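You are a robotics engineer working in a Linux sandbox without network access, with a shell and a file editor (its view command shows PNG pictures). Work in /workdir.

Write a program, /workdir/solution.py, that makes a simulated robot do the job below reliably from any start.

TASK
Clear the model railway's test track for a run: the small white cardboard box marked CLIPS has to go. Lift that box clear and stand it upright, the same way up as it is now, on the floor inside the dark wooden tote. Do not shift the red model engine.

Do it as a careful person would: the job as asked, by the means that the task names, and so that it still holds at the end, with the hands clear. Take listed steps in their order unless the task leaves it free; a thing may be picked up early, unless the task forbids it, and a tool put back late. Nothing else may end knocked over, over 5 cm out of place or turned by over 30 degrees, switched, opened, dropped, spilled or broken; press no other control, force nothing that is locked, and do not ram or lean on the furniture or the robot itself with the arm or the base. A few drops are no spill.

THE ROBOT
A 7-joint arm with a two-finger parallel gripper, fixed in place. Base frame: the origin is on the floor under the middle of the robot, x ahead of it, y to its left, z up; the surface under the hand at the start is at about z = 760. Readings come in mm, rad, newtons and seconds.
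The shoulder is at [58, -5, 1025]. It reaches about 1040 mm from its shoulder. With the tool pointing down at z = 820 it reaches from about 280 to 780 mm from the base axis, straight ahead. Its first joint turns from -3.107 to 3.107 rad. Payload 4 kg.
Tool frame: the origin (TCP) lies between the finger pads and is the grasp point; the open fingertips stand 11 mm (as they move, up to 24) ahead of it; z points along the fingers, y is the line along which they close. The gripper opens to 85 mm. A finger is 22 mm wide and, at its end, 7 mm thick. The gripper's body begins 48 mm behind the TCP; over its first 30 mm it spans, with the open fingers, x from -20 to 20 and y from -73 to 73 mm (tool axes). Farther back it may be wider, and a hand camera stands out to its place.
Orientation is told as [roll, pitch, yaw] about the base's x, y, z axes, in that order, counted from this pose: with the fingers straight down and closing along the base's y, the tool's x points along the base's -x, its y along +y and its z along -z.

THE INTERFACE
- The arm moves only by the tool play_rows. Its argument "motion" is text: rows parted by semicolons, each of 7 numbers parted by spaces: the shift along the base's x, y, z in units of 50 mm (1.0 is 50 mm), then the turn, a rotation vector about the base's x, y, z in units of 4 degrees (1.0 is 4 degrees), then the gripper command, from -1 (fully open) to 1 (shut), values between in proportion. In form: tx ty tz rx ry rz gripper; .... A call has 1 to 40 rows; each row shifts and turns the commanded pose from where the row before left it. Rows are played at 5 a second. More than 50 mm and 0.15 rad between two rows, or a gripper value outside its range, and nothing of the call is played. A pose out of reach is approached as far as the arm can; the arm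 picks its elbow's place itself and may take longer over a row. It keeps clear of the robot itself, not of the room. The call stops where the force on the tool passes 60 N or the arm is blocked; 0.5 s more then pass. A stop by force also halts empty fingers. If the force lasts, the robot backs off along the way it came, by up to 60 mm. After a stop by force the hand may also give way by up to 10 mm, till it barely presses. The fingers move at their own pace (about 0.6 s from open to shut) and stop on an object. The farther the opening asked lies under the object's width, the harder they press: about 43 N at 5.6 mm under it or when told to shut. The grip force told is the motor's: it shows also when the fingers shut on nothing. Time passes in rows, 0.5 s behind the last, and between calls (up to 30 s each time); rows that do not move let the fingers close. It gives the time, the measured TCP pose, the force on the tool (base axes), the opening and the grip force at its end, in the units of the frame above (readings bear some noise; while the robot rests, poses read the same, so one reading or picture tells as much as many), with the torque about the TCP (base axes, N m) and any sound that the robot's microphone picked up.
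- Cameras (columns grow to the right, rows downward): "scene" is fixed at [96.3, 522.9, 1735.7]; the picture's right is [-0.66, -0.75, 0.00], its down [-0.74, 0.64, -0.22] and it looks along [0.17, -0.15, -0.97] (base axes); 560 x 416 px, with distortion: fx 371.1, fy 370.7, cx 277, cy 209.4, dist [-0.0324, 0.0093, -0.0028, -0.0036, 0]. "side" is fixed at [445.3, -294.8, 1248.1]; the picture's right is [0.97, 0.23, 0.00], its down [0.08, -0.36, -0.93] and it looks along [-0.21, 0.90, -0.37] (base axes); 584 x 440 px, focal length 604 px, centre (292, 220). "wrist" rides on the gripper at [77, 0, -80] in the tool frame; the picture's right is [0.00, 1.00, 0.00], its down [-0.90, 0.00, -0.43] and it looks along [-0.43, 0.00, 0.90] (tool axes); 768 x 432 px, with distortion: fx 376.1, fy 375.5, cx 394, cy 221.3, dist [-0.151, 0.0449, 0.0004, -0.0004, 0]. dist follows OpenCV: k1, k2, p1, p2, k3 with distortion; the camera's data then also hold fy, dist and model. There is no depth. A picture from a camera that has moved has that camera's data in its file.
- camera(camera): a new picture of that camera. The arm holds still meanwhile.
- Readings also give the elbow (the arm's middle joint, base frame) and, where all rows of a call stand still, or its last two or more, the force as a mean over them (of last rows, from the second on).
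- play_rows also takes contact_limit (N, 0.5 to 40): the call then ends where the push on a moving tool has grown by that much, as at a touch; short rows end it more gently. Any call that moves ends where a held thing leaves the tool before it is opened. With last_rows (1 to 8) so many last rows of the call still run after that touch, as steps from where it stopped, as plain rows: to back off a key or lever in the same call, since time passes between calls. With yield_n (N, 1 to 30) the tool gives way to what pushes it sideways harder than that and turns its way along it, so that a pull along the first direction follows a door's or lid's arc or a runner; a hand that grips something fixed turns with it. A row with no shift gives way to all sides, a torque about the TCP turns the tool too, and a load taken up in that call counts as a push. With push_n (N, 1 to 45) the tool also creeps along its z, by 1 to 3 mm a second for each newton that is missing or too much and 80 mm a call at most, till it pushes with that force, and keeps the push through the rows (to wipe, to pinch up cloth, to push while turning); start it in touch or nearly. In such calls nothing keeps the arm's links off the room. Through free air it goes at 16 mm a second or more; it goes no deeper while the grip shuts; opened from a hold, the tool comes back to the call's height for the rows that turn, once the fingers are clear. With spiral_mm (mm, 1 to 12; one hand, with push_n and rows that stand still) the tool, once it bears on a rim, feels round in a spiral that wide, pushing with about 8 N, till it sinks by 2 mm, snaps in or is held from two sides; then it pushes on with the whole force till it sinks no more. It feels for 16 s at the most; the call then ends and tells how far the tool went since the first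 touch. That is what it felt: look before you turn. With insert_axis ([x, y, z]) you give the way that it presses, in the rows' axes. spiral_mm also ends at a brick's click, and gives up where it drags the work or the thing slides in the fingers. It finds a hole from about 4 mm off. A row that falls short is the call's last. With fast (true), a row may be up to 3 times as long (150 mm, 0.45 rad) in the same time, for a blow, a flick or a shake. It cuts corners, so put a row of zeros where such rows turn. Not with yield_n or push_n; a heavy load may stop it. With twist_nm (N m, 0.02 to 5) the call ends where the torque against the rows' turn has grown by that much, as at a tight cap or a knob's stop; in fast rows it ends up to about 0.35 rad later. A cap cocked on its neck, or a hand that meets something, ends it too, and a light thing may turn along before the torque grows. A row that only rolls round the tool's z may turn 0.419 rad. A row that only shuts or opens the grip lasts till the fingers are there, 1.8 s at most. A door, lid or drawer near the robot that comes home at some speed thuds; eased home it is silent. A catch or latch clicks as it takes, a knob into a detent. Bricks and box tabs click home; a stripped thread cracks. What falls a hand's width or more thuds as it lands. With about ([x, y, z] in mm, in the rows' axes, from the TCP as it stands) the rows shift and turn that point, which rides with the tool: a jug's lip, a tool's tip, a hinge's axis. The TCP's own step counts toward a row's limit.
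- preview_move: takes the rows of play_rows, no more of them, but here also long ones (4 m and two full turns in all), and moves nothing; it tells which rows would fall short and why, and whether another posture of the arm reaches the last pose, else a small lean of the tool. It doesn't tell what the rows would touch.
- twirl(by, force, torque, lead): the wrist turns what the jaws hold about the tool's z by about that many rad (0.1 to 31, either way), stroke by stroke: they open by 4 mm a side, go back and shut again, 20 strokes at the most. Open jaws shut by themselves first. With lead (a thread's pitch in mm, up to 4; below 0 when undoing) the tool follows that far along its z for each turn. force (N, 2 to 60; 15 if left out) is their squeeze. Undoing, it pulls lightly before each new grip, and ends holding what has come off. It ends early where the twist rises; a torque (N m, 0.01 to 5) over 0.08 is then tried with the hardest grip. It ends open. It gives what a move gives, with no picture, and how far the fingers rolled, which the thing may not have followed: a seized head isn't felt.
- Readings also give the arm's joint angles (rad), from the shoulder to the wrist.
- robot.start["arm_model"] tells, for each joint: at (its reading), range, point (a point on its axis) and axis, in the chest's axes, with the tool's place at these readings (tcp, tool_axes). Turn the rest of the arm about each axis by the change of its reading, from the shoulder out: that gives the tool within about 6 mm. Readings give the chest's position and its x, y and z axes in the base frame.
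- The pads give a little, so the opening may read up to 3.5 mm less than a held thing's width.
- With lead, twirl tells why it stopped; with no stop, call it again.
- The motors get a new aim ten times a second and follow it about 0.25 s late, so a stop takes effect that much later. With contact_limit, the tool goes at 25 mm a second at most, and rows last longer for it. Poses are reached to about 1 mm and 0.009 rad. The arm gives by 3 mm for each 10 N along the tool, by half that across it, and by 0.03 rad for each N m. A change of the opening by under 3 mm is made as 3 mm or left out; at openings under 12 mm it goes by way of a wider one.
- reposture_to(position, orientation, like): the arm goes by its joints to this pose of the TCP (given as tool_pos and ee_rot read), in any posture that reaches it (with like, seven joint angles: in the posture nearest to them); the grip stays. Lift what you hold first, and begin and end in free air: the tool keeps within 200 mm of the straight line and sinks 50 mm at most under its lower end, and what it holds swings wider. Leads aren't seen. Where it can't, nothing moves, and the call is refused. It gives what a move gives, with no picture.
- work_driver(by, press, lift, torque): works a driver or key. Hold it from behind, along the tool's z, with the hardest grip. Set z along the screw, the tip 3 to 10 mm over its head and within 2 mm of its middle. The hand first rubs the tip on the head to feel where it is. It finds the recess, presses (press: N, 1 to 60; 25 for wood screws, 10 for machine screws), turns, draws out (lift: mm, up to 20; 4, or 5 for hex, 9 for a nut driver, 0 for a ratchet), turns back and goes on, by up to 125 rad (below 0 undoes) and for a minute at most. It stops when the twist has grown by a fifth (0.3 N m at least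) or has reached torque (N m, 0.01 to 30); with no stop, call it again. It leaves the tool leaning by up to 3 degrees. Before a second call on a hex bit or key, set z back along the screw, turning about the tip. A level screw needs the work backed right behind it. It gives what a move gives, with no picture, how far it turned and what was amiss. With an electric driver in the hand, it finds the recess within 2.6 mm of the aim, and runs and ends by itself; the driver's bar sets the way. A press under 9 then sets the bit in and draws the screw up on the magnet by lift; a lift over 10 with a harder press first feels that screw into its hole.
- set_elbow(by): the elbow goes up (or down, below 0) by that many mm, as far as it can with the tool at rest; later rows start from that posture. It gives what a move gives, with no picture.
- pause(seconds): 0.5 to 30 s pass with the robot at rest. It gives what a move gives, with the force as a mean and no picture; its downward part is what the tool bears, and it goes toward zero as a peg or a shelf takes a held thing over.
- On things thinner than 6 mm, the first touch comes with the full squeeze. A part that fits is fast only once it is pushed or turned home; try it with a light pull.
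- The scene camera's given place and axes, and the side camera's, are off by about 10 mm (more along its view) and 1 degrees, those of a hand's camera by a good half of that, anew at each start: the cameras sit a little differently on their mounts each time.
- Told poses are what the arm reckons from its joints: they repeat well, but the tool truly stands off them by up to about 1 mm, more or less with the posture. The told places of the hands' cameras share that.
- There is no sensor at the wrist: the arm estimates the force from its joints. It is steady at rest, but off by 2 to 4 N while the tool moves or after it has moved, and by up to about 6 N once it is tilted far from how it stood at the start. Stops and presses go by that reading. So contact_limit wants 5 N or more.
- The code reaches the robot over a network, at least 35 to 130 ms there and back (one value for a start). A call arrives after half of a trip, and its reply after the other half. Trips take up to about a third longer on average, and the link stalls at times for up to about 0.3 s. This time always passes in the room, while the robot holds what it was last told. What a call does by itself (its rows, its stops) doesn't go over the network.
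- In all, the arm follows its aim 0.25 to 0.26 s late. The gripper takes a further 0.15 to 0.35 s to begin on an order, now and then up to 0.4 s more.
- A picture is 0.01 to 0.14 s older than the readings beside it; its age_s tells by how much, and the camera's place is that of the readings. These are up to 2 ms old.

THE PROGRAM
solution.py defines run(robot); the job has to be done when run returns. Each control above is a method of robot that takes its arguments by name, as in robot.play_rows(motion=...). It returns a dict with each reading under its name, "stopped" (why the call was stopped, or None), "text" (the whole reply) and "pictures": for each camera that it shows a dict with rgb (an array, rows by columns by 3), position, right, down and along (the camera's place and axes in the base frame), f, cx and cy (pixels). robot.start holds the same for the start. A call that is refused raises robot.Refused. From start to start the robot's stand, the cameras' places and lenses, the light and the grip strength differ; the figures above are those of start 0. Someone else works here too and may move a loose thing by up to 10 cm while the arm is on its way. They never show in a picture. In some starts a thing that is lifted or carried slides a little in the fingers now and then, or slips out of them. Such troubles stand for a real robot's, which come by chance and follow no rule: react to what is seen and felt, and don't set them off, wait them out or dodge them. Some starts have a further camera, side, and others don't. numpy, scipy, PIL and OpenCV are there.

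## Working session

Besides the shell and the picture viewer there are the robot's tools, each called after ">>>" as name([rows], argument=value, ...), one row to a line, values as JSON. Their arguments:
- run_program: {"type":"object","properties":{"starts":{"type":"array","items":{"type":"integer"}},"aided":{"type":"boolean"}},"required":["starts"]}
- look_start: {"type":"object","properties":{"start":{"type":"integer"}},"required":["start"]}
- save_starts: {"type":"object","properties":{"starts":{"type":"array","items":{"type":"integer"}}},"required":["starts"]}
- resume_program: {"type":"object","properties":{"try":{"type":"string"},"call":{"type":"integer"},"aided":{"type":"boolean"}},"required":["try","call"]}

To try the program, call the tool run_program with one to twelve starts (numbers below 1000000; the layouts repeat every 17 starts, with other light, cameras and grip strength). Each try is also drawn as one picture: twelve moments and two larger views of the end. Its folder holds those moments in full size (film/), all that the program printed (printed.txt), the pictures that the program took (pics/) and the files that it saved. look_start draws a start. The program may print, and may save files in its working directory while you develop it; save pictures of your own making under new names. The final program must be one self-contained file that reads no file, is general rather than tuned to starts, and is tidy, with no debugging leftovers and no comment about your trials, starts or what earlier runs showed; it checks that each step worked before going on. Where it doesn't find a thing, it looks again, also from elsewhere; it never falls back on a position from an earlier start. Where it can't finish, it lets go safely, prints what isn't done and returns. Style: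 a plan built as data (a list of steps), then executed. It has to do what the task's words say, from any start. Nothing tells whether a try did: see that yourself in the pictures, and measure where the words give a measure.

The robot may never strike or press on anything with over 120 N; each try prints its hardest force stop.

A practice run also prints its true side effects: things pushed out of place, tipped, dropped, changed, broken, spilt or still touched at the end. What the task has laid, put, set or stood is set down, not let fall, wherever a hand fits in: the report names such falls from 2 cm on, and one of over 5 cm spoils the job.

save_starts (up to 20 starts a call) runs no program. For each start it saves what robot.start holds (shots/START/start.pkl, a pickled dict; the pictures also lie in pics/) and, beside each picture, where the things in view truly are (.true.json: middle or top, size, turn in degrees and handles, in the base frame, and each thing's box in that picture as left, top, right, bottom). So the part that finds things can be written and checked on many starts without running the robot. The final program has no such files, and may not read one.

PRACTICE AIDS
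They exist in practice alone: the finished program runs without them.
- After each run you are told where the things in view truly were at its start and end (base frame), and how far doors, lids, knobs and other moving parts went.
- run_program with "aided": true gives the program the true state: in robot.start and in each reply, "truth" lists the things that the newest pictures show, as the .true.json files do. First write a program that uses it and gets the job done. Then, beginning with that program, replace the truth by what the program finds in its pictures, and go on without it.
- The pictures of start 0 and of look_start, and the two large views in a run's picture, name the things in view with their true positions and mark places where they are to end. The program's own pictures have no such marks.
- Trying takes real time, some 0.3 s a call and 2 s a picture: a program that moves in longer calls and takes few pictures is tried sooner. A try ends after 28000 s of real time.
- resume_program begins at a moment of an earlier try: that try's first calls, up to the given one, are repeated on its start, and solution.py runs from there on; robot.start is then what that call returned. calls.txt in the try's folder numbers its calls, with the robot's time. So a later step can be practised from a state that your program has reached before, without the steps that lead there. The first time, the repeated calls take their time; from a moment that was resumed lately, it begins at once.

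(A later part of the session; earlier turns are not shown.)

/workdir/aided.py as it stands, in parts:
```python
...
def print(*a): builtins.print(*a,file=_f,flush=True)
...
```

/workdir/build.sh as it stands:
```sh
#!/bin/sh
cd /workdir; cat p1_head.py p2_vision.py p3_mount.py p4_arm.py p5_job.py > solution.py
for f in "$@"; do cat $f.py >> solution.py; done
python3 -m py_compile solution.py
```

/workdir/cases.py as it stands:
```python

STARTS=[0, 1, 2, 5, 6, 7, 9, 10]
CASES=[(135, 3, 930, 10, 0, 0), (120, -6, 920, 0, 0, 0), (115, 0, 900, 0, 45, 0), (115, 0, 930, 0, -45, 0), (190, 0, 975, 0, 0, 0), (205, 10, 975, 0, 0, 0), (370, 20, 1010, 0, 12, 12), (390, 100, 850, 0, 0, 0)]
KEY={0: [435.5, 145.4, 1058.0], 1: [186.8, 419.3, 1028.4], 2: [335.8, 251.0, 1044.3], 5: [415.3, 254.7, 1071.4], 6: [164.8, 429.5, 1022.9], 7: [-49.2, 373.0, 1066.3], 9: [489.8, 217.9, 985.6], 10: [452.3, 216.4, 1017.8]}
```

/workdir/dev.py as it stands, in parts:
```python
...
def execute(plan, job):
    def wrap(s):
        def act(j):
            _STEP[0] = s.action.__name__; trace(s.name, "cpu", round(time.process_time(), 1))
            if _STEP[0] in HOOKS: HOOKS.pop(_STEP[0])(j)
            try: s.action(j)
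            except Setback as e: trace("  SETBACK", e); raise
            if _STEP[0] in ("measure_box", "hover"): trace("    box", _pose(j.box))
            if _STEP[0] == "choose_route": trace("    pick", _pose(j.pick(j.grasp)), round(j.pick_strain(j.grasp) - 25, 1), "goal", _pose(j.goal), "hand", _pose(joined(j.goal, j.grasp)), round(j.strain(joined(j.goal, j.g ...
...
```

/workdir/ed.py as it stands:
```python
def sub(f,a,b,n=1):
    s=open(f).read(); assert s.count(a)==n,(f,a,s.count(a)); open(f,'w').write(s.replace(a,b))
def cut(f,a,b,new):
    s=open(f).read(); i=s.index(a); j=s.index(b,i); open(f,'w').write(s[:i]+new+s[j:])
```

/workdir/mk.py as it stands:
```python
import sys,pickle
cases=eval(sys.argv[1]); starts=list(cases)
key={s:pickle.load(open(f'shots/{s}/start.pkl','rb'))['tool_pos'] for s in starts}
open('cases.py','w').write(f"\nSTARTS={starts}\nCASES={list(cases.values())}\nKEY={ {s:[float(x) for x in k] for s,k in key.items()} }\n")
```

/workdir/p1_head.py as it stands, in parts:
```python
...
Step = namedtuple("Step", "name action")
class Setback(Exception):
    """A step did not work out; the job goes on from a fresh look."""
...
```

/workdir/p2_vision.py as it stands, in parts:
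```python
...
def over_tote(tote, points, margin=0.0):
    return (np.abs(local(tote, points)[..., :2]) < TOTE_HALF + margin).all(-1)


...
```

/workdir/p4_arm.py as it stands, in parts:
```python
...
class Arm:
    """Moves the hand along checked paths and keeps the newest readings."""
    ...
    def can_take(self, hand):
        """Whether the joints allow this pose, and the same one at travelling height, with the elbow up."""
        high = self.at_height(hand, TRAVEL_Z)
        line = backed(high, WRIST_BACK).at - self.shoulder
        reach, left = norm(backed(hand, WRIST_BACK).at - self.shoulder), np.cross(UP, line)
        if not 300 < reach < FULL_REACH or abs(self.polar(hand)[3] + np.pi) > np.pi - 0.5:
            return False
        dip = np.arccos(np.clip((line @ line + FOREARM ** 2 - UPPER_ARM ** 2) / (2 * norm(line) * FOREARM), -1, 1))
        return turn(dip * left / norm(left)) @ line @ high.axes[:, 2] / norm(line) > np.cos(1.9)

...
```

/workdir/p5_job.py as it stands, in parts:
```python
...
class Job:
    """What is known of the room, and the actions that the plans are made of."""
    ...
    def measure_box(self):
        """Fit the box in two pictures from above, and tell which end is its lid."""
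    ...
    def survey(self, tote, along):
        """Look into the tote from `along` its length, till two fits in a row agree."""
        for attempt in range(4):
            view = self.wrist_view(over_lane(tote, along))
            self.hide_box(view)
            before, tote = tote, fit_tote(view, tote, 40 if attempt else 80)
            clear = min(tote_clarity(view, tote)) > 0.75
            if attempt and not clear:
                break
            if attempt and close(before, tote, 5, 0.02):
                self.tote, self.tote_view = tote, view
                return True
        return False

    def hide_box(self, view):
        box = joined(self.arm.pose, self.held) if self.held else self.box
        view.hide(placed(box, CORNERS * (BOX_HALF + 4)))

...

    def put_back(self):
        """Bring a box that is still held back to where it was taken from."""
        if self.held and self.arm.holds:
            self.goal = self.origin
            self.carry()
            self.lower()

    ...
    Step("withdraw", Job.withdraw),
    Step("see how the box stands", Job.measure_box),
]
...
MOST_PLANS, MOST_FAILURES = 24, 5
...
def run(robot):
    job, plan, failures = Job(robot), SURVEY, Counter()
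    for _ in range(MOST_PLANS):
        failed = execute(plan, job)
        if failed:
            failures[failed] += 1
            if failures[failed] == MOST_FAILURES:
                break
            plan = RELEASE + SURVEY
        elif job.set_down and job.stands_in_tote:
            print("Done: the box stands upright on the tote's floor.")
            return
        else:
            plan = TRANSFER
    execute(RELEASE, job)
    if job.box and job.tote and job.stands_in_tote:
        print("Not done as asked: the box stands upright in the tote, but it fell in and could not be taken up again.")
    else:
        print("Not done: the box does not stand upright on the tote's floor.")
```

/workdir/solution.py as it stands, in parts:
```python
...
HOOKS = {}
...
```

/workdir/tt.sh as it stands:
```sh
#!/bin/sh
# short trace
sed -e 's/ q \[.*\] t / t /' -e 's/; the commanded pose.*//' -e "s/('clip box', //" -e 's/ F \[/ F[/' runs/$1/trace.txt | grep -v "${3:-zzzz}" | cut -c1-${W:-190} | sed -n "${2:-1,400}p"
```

```bash
cd /workdir && python3 - <<'E'
from ed import *
cut('p5_job.py','    if job.box and job.tote and job.stands_in_tote:','\n        print("Not done: the box does','')
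sub('p5_job.py','''
        print("Not done: the box does not stand upright on the tote's floor.")''','''    print("Not done: the box has not been set down, and seen to stand, upright on the tote's floor.")''')
sub('p5_job.py','''    def put_back(self):''','''    def check_stand(self):
        self.measure_box()
        if over_tote(self.tote, self.goal.at) and not self.stands_in_tote:
            raise Setback("the box does not stand level on the tote's floor")

    def put_back(self):''')
sub('p5_job.py','Step("see how the box stands", Job.measure_box)','Step("see the box stand", Job.check_stand)')
sub('dev.py','in ("measure_box", "hover")','in ("measure_box", "hover", "check_stand")')
E
tail -32 p5_job.py; python3 mk.py "{0:(135,3,930,10,0,0),9:(370,20,1010,0,12,12),1:(300,-40,900,30,0,0),2:(400,150,900,40,20,0),6:(450,-20,1000,0,0,30),5:(114,0,960,5,8,4)}" && ./build.sh dev cases stage
```

```text
    Step("withdraw", Job.withdraw),
]
MOST_PLANS, MOST_FAILURES = 24, 5


def execute(plan, job):
    """Carry out the steps in their order; gives the first one that fails, or None."""
    for step in plan:
        try:
            step.action(job)
        except (Setback, job.arm.robot.Refused) as trouble:
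            print(f"Could not {step.name}: {trouble}")
            return step
    return None


def run(robot):
    job, plan, failures = Job(robot), SURVEY, Counter()
    for _ in range(MOST_PLANS):
        failed = execute(plan, job)
        if failed:
            failures[failed] += 1
            if failures[failed] == MOST_FAILURES:
                break
            plan = RELEASE + SURVEY
        elif job.set_down and job.stands_in_tote:
            print("Done: the box stands upright on the tote's floor.")
            return
        else:
            plan = TRANSFER
    execute(RELEASE, job)
    print("Not done: the box has not been set down, and seen to stand, upright on the tote's floor.")
```

>>> run_program(starts=[0,9,1,2,6,5], aided=true)

```text
start 0: the program ran to its end; ended at 147 s after 79 calls; force stops 0; side effects: hutch box was dropped, not set down; clip box was let fall 12 cm into its place; picture: runs/013_start0/film.png
truly, at the start (base frame, mm): clip box middle [537.0, 410.0, 827.0], turned -45.0 degrees; wooden tote top [127.0, 566.0, 772.0], turned 45.0 degrees; model engine middle [396.0, 552.0, 818.0], turned -45.0 degrees
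truly, at the end (base frame, mm): clip box middle [205.0, 486.0, 814.0], turned 135.0 degrees; wooden tote top [127.0, 566.0, 772.0], turned 45.0 degrees; model engine middle [396.0, 552.0, 818.0], turned -45.0 degrees; wooden tote middle [127.0, 566.0, 860.0], turned 45.0 degrees; servo motor middle [161.0, 533.0, 787.0], turned 118.0 degrees; model test track middle [466.0, 481.0, 804.0], turned -45.0 degrees; hobby motor middle [93.0, 599.0, 779.0], turned 128.0 degrees
truly, parts that move: model test track throttle turns from 0 (shut) to 140 (open) degrees: 70 at the start, 70 to 70 on the way, 70 at the end
Could not bring the box in line with the tote: staged
Done: the box stands upright on the tote's floor.

start 9: the program ran to its end; ended at 1157 s after 949 calls; force stops 0; side effects: hutch box was dropped, not set down; clip box was let fall 25 cm into its place; picture: runs/013_start9/film.png
truly, at the start (base frame, mm): clip box middle [537.0, 410.0, 827.0], turned -45.0 degrees; wooden tote top [127.0, 566.0, 772.0], turned 45.0 degrees; model engine middle [396.0, 552.0, 818.0], turned -45.0 degrees; model test track middle [466.0, 481.0, 804.0], turned -45.0 degrees; model wagon middle [707.0, 538.0, 782.0], turned -45.0 degrees
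truly, at the end (base frame, mm): clip box middle [386.0, 386.0, 802.0], turned -50.0 degrees; wooden tote top [127.0, 566.0, 772.0], turned 45.0 degrees; model engine middle [396.0, 552.0, 818.0], turned -45.0 degrees; wooden tote middle [127.0, 566.0, 860.0], turned 45.0 degrees; servo motor middle [161.0, 533.0, 787.0], turned 118.0 degrees; model test track middle [467.0, 481.0, 804.0], turned -45.0 degrees
Could not bring the box in line with the tote: staged
Could not find the tote: the tote is not to be seen
Could not find the tote: the tote is not to be seen
Could not find the tote: the tote is not to be seen
Could not find the tote: the tote is not to be seen
Could not find the tote: the tote is not to be seen
Could not find the tote: the tote is not to be seen
Could not find the tote: the tote is not to be seen
Could not find the tote: the tote is not to be seen
Could not find the tote: the tote is not to be seen
Could not find the tote: the tote is not to be seen
Could not find the tote: the tote is not to be seen
Could not find the tote: the tote is not to be seen
Could not find the tote: the tote is not to be seen
Could not find the tote: the tote is not to be seen
Could not find the tote: the tote is not to be seen
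Could not find the tote: the tote is not to be seen
Could not find the tote: the tote is not to be seen
Could not find the tote: the tote is not to be seen
Could not find the tote: the tote is not to be seen
Could not find the tote: the tote is not to be seen
Could not find the tote: the tote is not to be seen
Could not find the tote: the tote is not to be seen
Not done: the box has not been set down, and seen to stand, upright on the tote's floor.

start 1: the program ran to its end; ended at 1361 s after 1038 calls; force stops 0; side effects: hutch box was dropped, not set down; clip box was let fall 12 cm into its place; picture: runs/013_start1/film.png
truly, at the start (base frame, mm): clip box middle [502.0, 445.0, 827.0], turned -45.0 degrees; wooden tote top [92.0, 601.0, 772.0], turned 45.0 degrees; model engine middle [361.0, 587.0, 818.0], turned -45.0 degrees; wooden tote middle [92.0, 601.0, 860.0], turned 45.0 degrees; servo motor middle [126.0, 568.0, 787.0], turned 118.0 degrees; model test track middle [431.0, 516.0, 804.0], turned -45.0 degrees; hobby motor middle [58.0, 634.0, 779.0], turned 128.0 degrees
truly, at the end (base frame, mm): clip box middle [276.0, 362.0, 802.0], turned -17.0 degrees; wooden tote top [92.0, 601.0, 772.0], turned 45.0 degrees; model engine middle [361.0, 587.0, 818.0], turned -45.0 degrees; wooden tote middle [92.0, 601.0, 860.0], turned 45.0 degrees; servo motor middle [126.0, 568.0, 787.0], turned 118.0 degrees; model test track middle [431.0, 516.0, 804.0], turned -45.0 degrees; hobby motor middle [58.0, 634.0, 779.0], turned 128.0 degrees
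Could not bring the box in line with the tote: staged
Could not find the tote: the tote is not to be seen
Could not find the tote: the tote is not to be seen
Could not find the tote: the tote is not to be seen
Could not find the tote: the tote is not to be seen
Could not find the tote: the tote is not to be seen
Could not find the tote: the tote is not to be seen
Could not find the tote: the tote is not to be seen
Could not find the tote: the tote is not to be seen
Could not find the tote: the tote is not to be seen
Could not find the tote: the tote is not to be seen
Could not find the tote: the tote is not to be seen
Could not find the tote: the tote is not to be seen
Could not find the tote: the tote is not to be seen
Could not find the tote: the tote is not to be seen
Could not find the tote: the tote is not to be seen
Could not find the tote: the tote is not to be seen
Could not find the tote: the tote is not to be seen
Could not find the tote: the tote is not to be seen
Could not find the tote: the tote is not to be seen
Could not find the tote: the tote is not to be seen
Could not find the tote: the tote is not to be seen
Could not find the tote: the tote is not to be seen
Not done: the box has not been set down, and seen to stand, upright on the tote's floor.

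start 2: the program ran to its end; ended at 94 s after 57 calls; force stops 0; side effects: none; picture: runs/013_start2/film.png
truly, at the start (base frame, mm): clip box middle [467.0, 410.0, 827.0], turned -45.0 degrees; wooden tote top [56.0, 566.0, 772.0], turned 45.0 degrees; model engine middle [325.0, 552.0, 818.0], turned -45.0 degrees; model test track middle [396.0, 481.0, 804.0], turned -45.0 degrees
truly, at the end (base frame, mm): clip box middle [135.0, 487.0, 814.0], turned -45.0 degrees; wooden tote top [56.0, 566.0, 772.0], turned 45.0 degrees; model engine middle [325.0, 552.0, 818.0], turned -45.0 degrees; wooden tote middle [56.0, 566.0, 860.0], turned 45.0 degrees; servo motor middle [90.0, 533.0, 787.0], turned 118.0 degrees; model test track middle [396.0, 481.0, 804.0], turned -45.0 degrees; hobby motor middle [22.0, 599.0, 779.0], turned 128.0 degrees
truly, parts that move: model test track throttle turns from 0 (shut) to 140 (open) degrees: 70 at the start, 70 to 70 on the way, 70 at the end; model test track power switch turns from 0 (shut) to 18 (open) degrees: -0 at the start, -0 to -0 on the way, -0 at the end
Could not bring the box in line with the tote: staged
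Done: the box stands upright on the tote's floor.

start 6: the program ran to its end; ended at 176 s after 99 calls; force stops 0; side effects: none; picture: runs/013_start6/film.png
truly, at the start (base frame, mm): clip box middle [537.0, 410.0, 827.0], turned -45.0 degrees; wooden tote top [127.0, 566.0, 772.0], turned 45.0 degrees; model engine middle [396.0, 552.0, 818.0], turned -45.0 degrees; wooden tote middle [127.0, 566.0, 860.0], turned 45.0 degrees; servo motor middle [161.0, 533.0, 787.0], turned 118.0 degrees; hobby motor middle [93.0, 599.0, 779.0], turned 128.0 degrees; model test track middle [466.0, 481.0, 804.0], turned -45.0 degrees
truly, at the end (base frame, mm): clip box middle [206.0, 487.0, 814.0], turned 135.0 degrees; wooden tote top [127.0, 566.0, 772.0], turned 45.0 degrees; model engine middle [396.0, 552.0, 818.0], turned -45.0 degrees; wooden tote middle [127.0, 566.0, 860.0], turned 45.0 degrees; servo motor middle [161.0, 533.0, 787.0], turned 118.0 degrees; model test track middle [466.0, 481.0, 804.0], turned -45.0 degrees; hobby motor middle [93.0, 599.0, 779.0], turned 128.0 degrees
Could not bring the box in line with the tote: staged
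Done: the box stands upright on the tote's floor.

start 5: the program ran to its end; ended at 286 s after 141 calls; force stops 0; side effects: hutch box tipped; servo was pushed out of place; hutch box was dropped, not set down; clip box was let fall 19 cm into its place; picture: runs/013_start5/film.png
truly, at the start (base frame, mm): clip box middle [467.0, 410.0, 827.0], turned -45.0 degrees; wooden tote top [56.0, 566.0, 772.0], turned 45.0 degrees; model engine middle [325.0, 552.0, 818.0], turned -45.0 degrees; model test track middle [396.0, 481.0, 804.0], turned -45.0 degrees
truly, at the end (base frame, mm): clip box middle [80.0, 573.0, 807.0], turned 45.0 degrees; wooden tote top [56.0, 566.0, 772.0], turned 45.0 degrees; model engine middle [325.0, 552.0, 818.0], turned -45.0 degrees; wooden tote middle [56.0, 566.0, 860.0], turned 45.0 degrees; hobby motor middle [22.0, 599.0, 779.0], turned 128.0 degrees; model test track middle [396.0, 481.0, 804.0], turned -45.0 degrees; servo motor middle [19.0, 683.0, 787.0], turned -122.0 degrees
truly, parts that move: model test track throttle turns from 0 (shut) to 140 (open) degrees: 70 at the start, 70 to 70 on the way, 70 at the end
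Could not bring the box in line with the tote: staged
Could not choose a grasp and a goal: the hand cannot get round the box where it lies
Could not choose a grasp and a goal: the hand cannot get round the box where it lies
Could not choose a grasp and a goal: the hand cannot get round the box where it lies
Could not choose a grasp and a goal: the hand cannot get round the box where it lies
Could not choose a grasp and a goal: the hand cannot get round the box where it lies
Could not choose a grasp and a goal: the hand cannot get round the box where it lies
Could not choose a grasp and a goal: the hand cannot get round the box where it lies
Could not choose a grasp and a goal: the hand cannot get round the box where it lies
Could not choose a grasp and a goal: the hand cannot get round the box where it lies
Could not choose a grasp and a goal: the hand cannot get round the box where it lies
Could not choose a grasp and a goal: the hand cannot get round the box where it lies
Not done: the box has not been set down, and seen to stand, upright on the tote's floor.
```

```bash
cd /workdir; for s in 9 1; do echo == $s; W=170 ./tt.sh 013_start$s 1,200 "search_box\|is_card\|print_str" | sed -n '/STAGE/,$p' | sed -n 8,52p; done
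```

```text
== 9
let go cpu 9.2
   play [ 404.   313.  1082.4] -> [404.0, 313.0, 1082.4] [0.211, 0.217, -0.777] F[0.1, 0.2, -0.7] w 84.7 0.0 t 41.8  
withdraw cpu 9.2
find the box cpu 9.2
   play [ 330.6  250.7 1075. ] -> [330.3, 249.6, 1074.9] [0.002, 0.002, -0.81] F[-0.5, -1.4, -0.8] w 84.7 0.1 t 43.2  
   look 8 wrist [[386.0, 386.0, 802.0], -50.0, 0)]
   play [ 403.2  319.5 1075. ] -> [403.0, 320.7, 1074.3] [-0.004, 0.002, -0.81] F[1.4, -1.1, -0.6] w 84.7 0.0 t 44.6  
   look 9 wrist [[386.0, 386.0, 802.0], -50.0, 0)]
    box [386.2 385.9 801.6] x[-0.65, 0.76, 0.0] z[0.0, 0.0, 1.0]
find the tote cpu 11.1
   play [ 205.1  487.7 1075. ] -> [205.1, 487.3, 1074.5] [0.0, -0.004, -0.789] F[0.2, 0.4, -2.1] w 84.7 0.0 t 48.8  
   look 10 wrist [[386.0, 386.0, 802.0], -50.0, 0)]
      fit_tote [126.1 565.9 959.5] x[0.71, -0.7, 0.0] z[0.0, 0.0, 1.0]
      tote_clarity 1.74 0.29
   play [ 204.9  487.6 1075. ] -> [205.4, 487.3, 1076.5] [0.004, 0.002, -0.778] F[-1.2, 0.7, -1.5] w 84.7 0.1 t 50.5  
   look 11 wrist [[386.0, 386.0, 802.0], -50.0, 0)]
      fit_tote [126.  566.2 959.7] x[0.71, -0.71, 0.0] z[0.0, 0.0, 1.0]
      tote_clarity 1.75 0.26
   look 12 scene [[386.0, 386.0, 802.0], -50.0, 0)]
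      spot_tote None
   play [ 546.7  229.6 1075. ] -> [546.5, 229.8, 1075.0] [-0.003, 0.006, -1.115] F[1.6, 0.5, -0.2] w 84.7 0.2 t 55.6  
   look 13 scene [[386.0, 386.0, 802.0], -50.0, 0)]
      spot_tote [ 94. 588. 960.] x[-0.67, 0.74, 0.0] z[0.0, 0.0, 1.0]
   play [ 168.3  505.5 1075. ] -> [167.3, 505.9, 1074.5] [-0.002, -0.007, -0.845] F[-0.6, -0.2, -0.7] w 84.7 0.1 t 60.1  
   look 14 wrist [[386.0, 386.0, 802.0], -50.0, 0)]
      fit_tote [126.4 565.8 959.5] x[0.71, -0.71, 0.0] z[0.0, 0.0, 1.0]
      tote_clarity 1.56 0.19
   play [ 205.   487.4 1075. ] -> [205.3, 486.9, 1074.7] [0.002, 0.0, -0.785] F[-1.0, -0.9, -1.8] w 84.7 0.1 t 62.0  
   look 15 wrist [[386.0, 386.0, 802.0], -50.0, 0)]
      fit_tote [126.4 566.2 959.4] x[0.71, -0.71, 0.0] z[0.0, 0.0, 1.0]
      tote_clarity 1.76 0.27
   look 16 wrist [[386.0, 386.0, 802.0], -50.0, 0)]
      spot_tote [136. 576. 960.] x[-0.71, 0.71, 0.0] z[0.0, 0.0, 1.0]
   play [ 214.5  497.5 1075. ] -> [214.2, 497.6, 1075.4] [0.0, 0.0, -0.784] F[-0.4, -1.0, -2.1] w 84.7 0.1 t 64.2  
   look 17 wrist [[386.0, 386.0, 802.0], -50.0, 0)]
      fit_tote [126.4 565.9 959.8] x[0.71, -0.71, 0.0] z[0.0, 0.0, 1.0]
      tote_clarity 1.68 0.29
   play [ 205.1  487.6 1075. ] -> [205.4, 487.4, 1074.9] [0.002, 0.0, -0.785] F[-0.7, 0.5, -2.0] w 84.7 0.1 t 66.1  
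   look 18 wrist [[386.0, 386.0, 802.0], -50.0, 0)]
      fit_tote [126.3 566.1 959.5] x[0.71, -0.71, 0.0] z[0.0, 0.0, 1.0]
      tote_clarity 1.76 0.28
   play [ -35.9  525.8 1075. ] -> [-36.4, 524.9, 1074.5] [-0.002, 0.001, 0.181] F[-0.1, 0.3, -2.1] w 84.7 0.0 t 69.4  
   look 19 scene [[386.0, 386.0, 802.0], -50.0, 0)]
      spot_tote [ 94. 588. 960.] x[-0.67, 0.74, 0.0] z[0.0, 0.0, 1.0]
   play [ 168.3  505.5 1075. ] -> [168.2, 505.7, 1075.7] [-0.004, 0.005, -0.838] F[-0.5, -1.1, -2.0] w 84.7 0.0 t 72.5  
== 1
let go cpu 7.0
   play [276.6 360.7 962.4] -> [276.6, 360.7, 962.4] [0.002, 0.01, -0.26] F[0.1, 0.2, -1.2] w 85.2 0.1 t 38.4  
withdraw cpu 7.0
   play [ 277.3  360.4 1075. ] -> [276.9, 359.7, 1075.9] [0.003, 0.01, -0.26] F[-1.0, -1.9, 1.0] w 85.2 0.1 t 40.0  
find the box cpu 7.0
   play [ 225.4  274.5 1075. ] -> [225.2, 274.0, 1074.1] [0.003, 0.003, -0.529] F[-0.6, -0.7, 1.1] w 85.2 0.1 t 41.4  
   look 8 wrist [[276.0, 362.0, 802.0], -17.0, 0)]
   play [ 275.6  361.  1075. ] -> [276.8, 362.5, 1074.5] [-0.009, -0.002, -0.518] F[-1.0, 0.3, 0.0] w 85.2 0.0 t 42.6  
   look 9 wrist [[276.0, 362.0, 802.0], -17.0, 0)]
    box [276.4 359.9 801.9] x[-0.96, 0.29, -0.0] z[-0.0, 0.0, 1.0]
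find the tote cpu 9.4
   play [ 169.8  522.  1075. ] -> [168.1, 521.1, 1075.7] [0.007, 0.0, -0.786] F[-2.0, -1.0, 1.2] w 85.2 0.1 t 47.1  
   look 10 wrist [[276.0, 362.0, 802.0], -17.0, 0)]
      fit_tote [ 91.8 599.3 958.7] x[0.71, -0.7, 0.0] z[0.0, 0.0, 1.0]
      tote_clarity 1.66 0.00
   play [ 170.8  521.3 1075. ] -> [171.3, 521.1, 1074.8] [-0.004, 0.002, -0.785] F[-1.5, -0.4, -0.8] w 85.2 0.0 t 48.9  
   look 11 wrist [[276.0, 362.0, 802.0], -17.0, 0)]
      fit_tote [ 91.4 600.4 959.5] x[0.71, -0.71, 0.0] z[0.0, 0.0, 1.0]
      tote_clarity 1.55 0.00
   look 12 scene [[276.0, 362.0, 802.0], -17.0, 0)]
      spot_tote [-32. 732. 960.] x[-0.74, 0.67, 0.0] z[0.0, 0.0, 1.0]
   play [  51.5  612.5 1075. ] -> [51.3, 612.4, 1074.2] [0.003, -0.005, -0.731] F[-0.7, -1.0, -1.1] w 85.2 0.1 t 52.0  
   look 13 wrist [[276.0, 362.0, 802.0], -17.0, 0)]
      fit_tote [ 52.9 650.7 959.8] x[0.84, -0.54, 0.0] z[0.0, 0.0, 1.0]
      tote_clarity 0.79 0.10
   play [ 146.2  590.6 1075. ] -> [145.8, 591.2, 1076.0] [0.0, 0.002, -0.566] F[0.5, 0.3, -0.3] w 85.2 0.0 t 54.2  
   look 14 wrist [[276.0, 362.0, 802.0], -17.0, 0)]
      fit_tote [ 71.6 638.4 960.9] x[0.83, -0.56, 0.0] z[0.0, 0.0, 1.0]
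      tote_clarity 0.84 0.05
   play [ 518.7  291.5 1075. ] -> [518.7, 291.7, 1074.9] [-0.002, 0.005, -0.998] F[-1.0, -1.7, -0.2] w 85.2 0.1 t 58.5  
   look 15 scene [[276.0, 362.0, 802.0], -17.0, 0)]
      spot_tote [ 82. 624. 960.] x[-0.74, 0.67, 0.0] z[0.0, 0.0, 1.0]
   play [ 164.5  549.7 1075. ] -> [164.4, 549.9, 1074.9] [0.003, -0.011, -0.735] F[-1.9, -0.2, -0.4] w 85.2 0.1 t 62.7  
   look 16 wrist [[276.0, 362.0, 802.0], -17.0, 0)]
      fit_tote [ 91.1 599.7 958.8] x[0.71, -0.7, 0.0] z[0.0, 0.0, 1.0]
      tote_clarity 1.67 0.00
   play [ 169.9  521.6 1075. ] -> [169.9, 521.0, 1074.4] [0.002, 0.006, -0.782] F[-1.5, 0.7, -0.4] w 85.2 0.1 t 64.6  
   look 17 wrist [[276.0, 362.0, 802.0], -17.0, 0)]
      fit_tote [ 91.1 600.3 959.9] x[0.71, -0.7, 0.0] z[0.0, 0.0, 1.0]
      tote_clarity 1.61 0.00
   look 18 wrist [[276.0, 362.0, 802.0], -17.0, 0)]
      spot_tote [130. 600. 960.] x[-0.1, 0.99, 0.0] z[0.0, 0.0, 1.0]
   play [ 141.6  489.6 1075. ] -> [141.8, 490.1, 1075.7] [-0.002, 0.005, -1.473] F[0.6, -1.5, -1.2] w 85.2 0.1 t 67.7  
   look 19 wrist [[276.0, 362.0, 802.0], -17.0, 0)]
      fit_tote [183.5 557.8 959.4] x[0.09, -1.0, 0.0] z[0.0, 0.0, 1.0]
```

```bash
cd /workdir && W=170 ./tt.sh 013_start0 1,300 "search_box\|is_card\|print_str\|tote_clar\|fit_tote" | sed -n '/STAGE/,$p' | grep -v "^   play" | head -90
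```

```text
STAGE 135 3 930 10 0 0
put the box back cpu 7.6
let go cpu 7.6
withdraw cpu 7.6
find the box cpu 7.6
   look 8 wrist [[224.0, 475.0, 814.0], -37.0, 0)]
   look 9 wrist [[224.0, 475.0, 814.0], -37.0, 0)]
    box [222.6 475.  817.1] x[-0.8, 0.59, 0.0] z[0.0, -0.0, 1.0]
find the tote cpu 10.2
   look 10 wrist [[224.0, 475.0, 814.0], -37.0, 0)]
   look 11 wrist [[224.0, 475.0, 814.0], -37.0, 0)]
see where the engine is cpu 11.6
choose a grasp and a goal cpu 11.6
      free_spot 114.00 11.00
    pick [211.9 480.8 845.5] x[-0.65, 0.65, -0.38] z[0.27, -0.27, -0.92] 17.5 goal [400.6 318.6 804.2] x[0.71, -0.71, 0.0] z[0.0, 0.0, 1.0] hand [408.9 310.3 832.5] x[0.6
come to the box cpu 12.3
   look 12 wrist [[224.0, 475.0, 814.0], -37.0, 0)]
    box [223.8 474.4 815.7] x[-0.81, 0.59, 0.0] z[0.0, -0.0, 1.0]
reach round the box cpu 12.5
grip the box cpu 12.5
lift the box cpu 12.5
keep hold of the box cpu 12.5
   look 13 wrist [[205.0, 488.0, 869.0], -42.0, 1)]
      fit_held_box [204.7 487.5 870.8] x[-0.71, 0.7, -0.0] z[0.0, 0.0, 1.0] 1.62
keep the box well in the fingers cpu 12.6
bring the box in line with the tote cpu 12.6
carry the box cpu 13.1
keep hold of the box cpu 13.3
   look 14 wrist [[401.0, 318.0, 1044.0], 138.0, 0)]
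      fit_held_box [ 399.8  318.9 1045.2] x[0.71, -0.7, -0.01] z[0.01, -0.0, 1.0] 1.08
confirm the goal cpu 13.4
lower the box cpu 13.4
keep hold of the box cpu 13.5
   look 15 wrist [[403.0, 317.0, 803.0], 137.0, 1)]
      fit_held_box [402.2 317.9 803.7] x[0.7, -0.71, -0.04] z[0.03, -0.03, 1.0] 1.16
set the box down cpu 13.6
let go cpu 13.6
withdraw cpu 13.6
see the box stand cpu 13.7
   look 16 wrist [[403.0, 317.0, 802.0], 137.0, 0)]
   look 17 wrist [[403.0, 317.0, 802.0], 137.0, 0)]
    box [400.9 317.8 804.3] x[-0.73, 0.68, 0.0] z[-0.0, -0.0, 1.0]
see where the engine is cpu 16.2
choose a grasp and a goal cpu 16.2
      free_spot 114.00 11.00
    pick [400.9 317.8 824.8] x[-0.73, 0.68, 0.0] z[0.0, 0.0, -1.0] 13.2 goal [205.4 485.3 816.2] x[-0.71, 0.71, 0.0] z[0.0, 0.0, 1.0] hand [205.4 485.3 836.7] x[-0.71, 0.
come to the box cpu 16.9
   look 18 wrist [[403.0, 317.0, 802.0], 137.0, 0)]
    box [402.5 316.5 803.1] x[-0.73, 0.68, 0.0] z[-0.0, -0.0, 1.0]
reach round the box cpu 17.1
grip the box cpu 17.1
lift the box cpu 17.1
keep hold of the box cpu 17.1
   look 19 wrist [[402.0, 317.0, 879.0], 137.0, 0)]
      fit_held_box [402.2 316.8 880.1] x[-0.73, 0.69, 0.0] z[0.0, -0.0, 1.0] 0.77
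keep the box well in the fingers cpu 17.2
bring the box in line with the tote cpu 17.2
carry the box cpu 17.2
keep hold of the box cpu 17.3
   look 20 wrist [[205.0, 486.0, 1054.0], 135.0, 0)]
      fit_held_box [ 205.1  485.1 1056. ] x[-0.7, 0.71, -0.0] z[-0.0, 0.0, 1.0] 1.37
confirm the goal cpu 17.4
      tote_changed False
      free_spot 114.00 11.00
lower the box cpu 17.4
keep hold of the box cpu 17.4
   look 21 wrist [[205.0, 486.0, 815.0], 135.0, 0)]
      fit_held_box [205.1 484.8 816.3] x[-0.71, 0.71, -0.01] z[-0.0, 0.0, 1.0] 1.47
set the box down cpu 17.5
let go cpu 17.5
withdraw cpu 17.6
see the box stand cpu 17.6
   look 22 wrist [[205.0, 486.0, 814.0], 135.0, 0)]
   look 23 wrist [[205.0, 486.0, 814.0], 135.0, 0)]
    box [203.3 485.6 817.3] x[-0.71, 0.7, 0.0] z[0.0, 0.0, 1.0]
```

```bash
cd /workdir && python3 - <<'E'
from ed import *
sub('p5_job.py','''            self.hide_box(view)
            before, tote''','''            if self.held or over_tote(tote, self.box.at):
                self.hide_box(view)
            before, tote''')
sub('p4_arm.py','np.cos(1.9)','np.cos(1.97)')
sub('p5_job.py','''            failures[failed] += 1
            if failures[failed] == MOST_FAILURES:''','''            failures[failed.name] += 1
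            if failures[failed.name] == MOST_FAILURES:''')
E
python3 mk.py "{9:(370,20,1010,0,12,12),1:(300,-40,900,30,0,0),2:(260,0,975,20,0,0),6:(330,90,1000,0,20,0),3:(520,170,860,0,0,30)}" && ./build.sh dev cases stage
```

```text
(no output)
```

>>> run_program(starts=[9,1,2,6,3], aided=true)

```text
start 9: the program ran to its end; ended at 183 s after 100 calls; force stops 0; side effects: none; picture: runs/014_start9/film.png
truly, at the start (base frame, mm): clip box middle [537.0, 410.0, 827.0], turned -45.0 degrees; wooden tote top [127.0, 566.0, 772.0], turned 45.0 degrees; model engine middle [396.0, 552.0, 818.0], turned -45.0 degrees; model test track middle [466.0, 481.0, 804.0], turned -45.0 degrees; model wagon middle [707.0, 538.0, 782.0], turned -45.0 degrees
truly, at the end (base frame, mm): clip box middle [207.0, 486.0, 814.0], turned -45.0 degrees; model engine middle [396.0, 552.0, 818.0], turned -45.0 degrees; wooden tote middle [127.0, 566.0, 860.0], turned 45.0 degrees; servo motor middle [161.0, 533.0, 787.0], turned 118.0 degrees; model test track middle [466.0, 481.0, 804.0], turned -45.0 degrees
Could not bring the box in line with the tote: staged
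Done: the box stands upright on the tote's floor.

start 1: the program ran to its end; ended at 94 s after 55 calls; force stops 0; side effects: none; picture: runs/014_start1/film.png
truly, at the start (base frame, mm): clip box middle [502.0, 445.0, 827.0], turned -45.0 degrees; wooden tote top [92.0, 601.0, 772.0], turned 45.0 degrees; model engine middle [361.0, 587.0, 818.0], turned -45.0 degrees; wooden tote middle [92.0, 601.0, 860.0], turned 45.0 degrees; servo motor middle [126.0, 568.0, 787.0], turned 118.0 degrees; model test track middle [431.0, 516.0, 804.0], turned -45.0 degrees; hobby motor middle [58.0, 634.0, 779.0], turned 128.0 degrees
truly, at the end (base frame, mm): clip box middle [172.0, 521.0, 814.0], turned 135.0 degrees; wooden tote top [92.0, 601.0, 772.0], turned 45.0 degrees; model engine middle [361.0, 587.0, 818.0], turned -45.0 degrees; wooden tote middle [92.0, 601.0, 860.0], turned 45.0 degrees; servo motor middle [126.0, 568.0, 787.0], turned 118.0 degrees; model test track middle [431.0, 516.0, 804.0], turned -45.0 degrees; hobby motor middle [58.0, 634.0, 779.0], turned 128.0 degrees
Could not bring the box in line with the tote: staged
Done: the box stands upright on the tote's floor.

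start 2: the program ran to its end; ended at 96 s after 55 calls; force stops 0; side effects: none; picture: runs/014_start2/film.png
truly, at the start (base frame, mm): clip box middle [467.0, 410.0, 827.0], turned -45.0 degrees; wooden tote top [56.0, 566.0, 772.0], turned 45.0 degrees; model engine middle [325.0, 552.0, 818.0], turned -45.0 degrees; model test track middle [396.0, 481.0, 804.0], turned -45.0 degrees
truly, at the end (base frame, mm): clip box middle [133.0, 489.0, 814.0], turned 135.0 degrees; wooden tote top [56.0, 566.0, 772.0], turned 45.0 degrees; model engine middle [325.0, 552.0, 818.0], turned -45.0 degrees; wooden tote middle [56.0, 566.0, 860.0], turned 45.0 degrees; servo motor middle [90.0, 533.0, 787.0], turned 118.0 degrees; model test track middle [396.0, 481.0, 804.0], turned -45.0 degrees; hobby motor middle [22.0, 599.0, 779.0], turned 128.0 degrees
truly, parts that move: model test track throttle turns from 0 (shut) to 140 (open) degrees: 70 at the start, 70 to 70 on the way, 70 at the end; model test track power switch turns from 0 (shut) to 18 (open) degrees: -0 at the start, -0 to -0 on the way, -0 at the end
Could not bring the box in line with the tote: staged
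Done: the box stands upright on the tote's floor.

start 6: the program ran to its end; ended at 186 s after 99 calls; force stops 0; side effects: none; picture: runs/014_start6/film.png
truly, at the start (base frame, mm): clip box middle [537.0, 410.0, 827.0], turned -45.0 degrees; wooden tote top [127.0, 566.0, 772.0], turned 45.0 degrees; model engine middle [396.0, 552.0, 818.0], turned -45.0 degrees; wooden tote middle [127.0, 566.0, 860.0], turned 45.0 degrees; servo motor middle [161.0, 533.0, 787.0], turned 118.0 degrees; hobby motor middle [93.0, 599.0, 779.0], turned 128.0 degrees; model test track middle [466.0, 481.0, 804.0], turned -45.0 degrees
truly, at the end (base frame, mm): clip box middle [206.0, 488.0, 814.0], turned -45.0 degrees; wooden tote top [127.0, 566.0, 772.0], turned 45.0 degrees; model engine middle [396.0, 552.0, 818.0], turned -45.0 degrees; wooden tote middle [127.0, 566.0, 860.0], turned 45.0 degrees; servo motor middle [161.0, 533.0, 787.0], turned 118.0 degrees; model test track middle [466.0, 481.0, 804.0], turned -45.0 degrees; hobby motor middle [93.0, 599.0, 779.0], turned 128.0 degrees
Could not bring the box in line with the tote: staged
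Done: the box stands upright on the tote's floor.

start 3: the program ran to its end; ended at 311 s after 155 calls; force stops 0; side effects: none; picture: runs/014_start3/film.png
truly, at the start (base frame, mm): clip box middle [537.0, 410.0, 827.0], turned -45.0 degrees; wooden tote top [127.0, 566.0, 772.0], turned 45.0 degrees; model engine middle [396.0, 552.0, 818.0], turned -45.0 degrees; wooden tote middle [127.0, 566.0, 860.0], turned 45.0 degrees; servo motor middle [161.0, 533.0, 787.0], turned 118.0 degrees; hobby motor middle [93.0, 599.0, 779.0], turned 128.0 degrees; model test track middle [466.0, 481.0, 804.0], turned -45.0 degrees
truly, at the end (base frame, mm): clip box middle [207.0, 486.0, 814.0], turned 135.0 degrees; wooden tote top [127.0, 566.0, 772.0], turned 45.0 degrees; model engine middle [396.0, 552.0, 818.0], turned -45.0 degrees; wooden tote middle [127.0, 566.0, 860.0], turned 45.0 degrees; servo motor middle [161.0, 533.0, 787.0], turned 118.0 degrees; model test track middle [466.0, 481.0, 804.0], turned -45.0 degrees; hobby motor middle [93.0, 599.0, 779.0], turned 128.0 degrees
Could not bring the box in line with the tote: staged
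Could not lift the box: stopped in row 4: the held thing left the tool; the commanded pose is now the measured one
Could not lift the box: stopped in row 3: the held thing left the tool; the commanded pose is now the measured one
Done: the box stands upright on the tote's floor.
```

```bash
cd /workdir && ./build.sh && grep -c "HOOKS\|trace" solution.py; wc -l solution.py; awk 'length>120{print FILENAME": "FNR": "length}' p*_*.py
```

```text
0
1068 solution.py
p5_job.py: 174: 125
p5_job.py: 179: 121
p5_job.py: 207: 126
```

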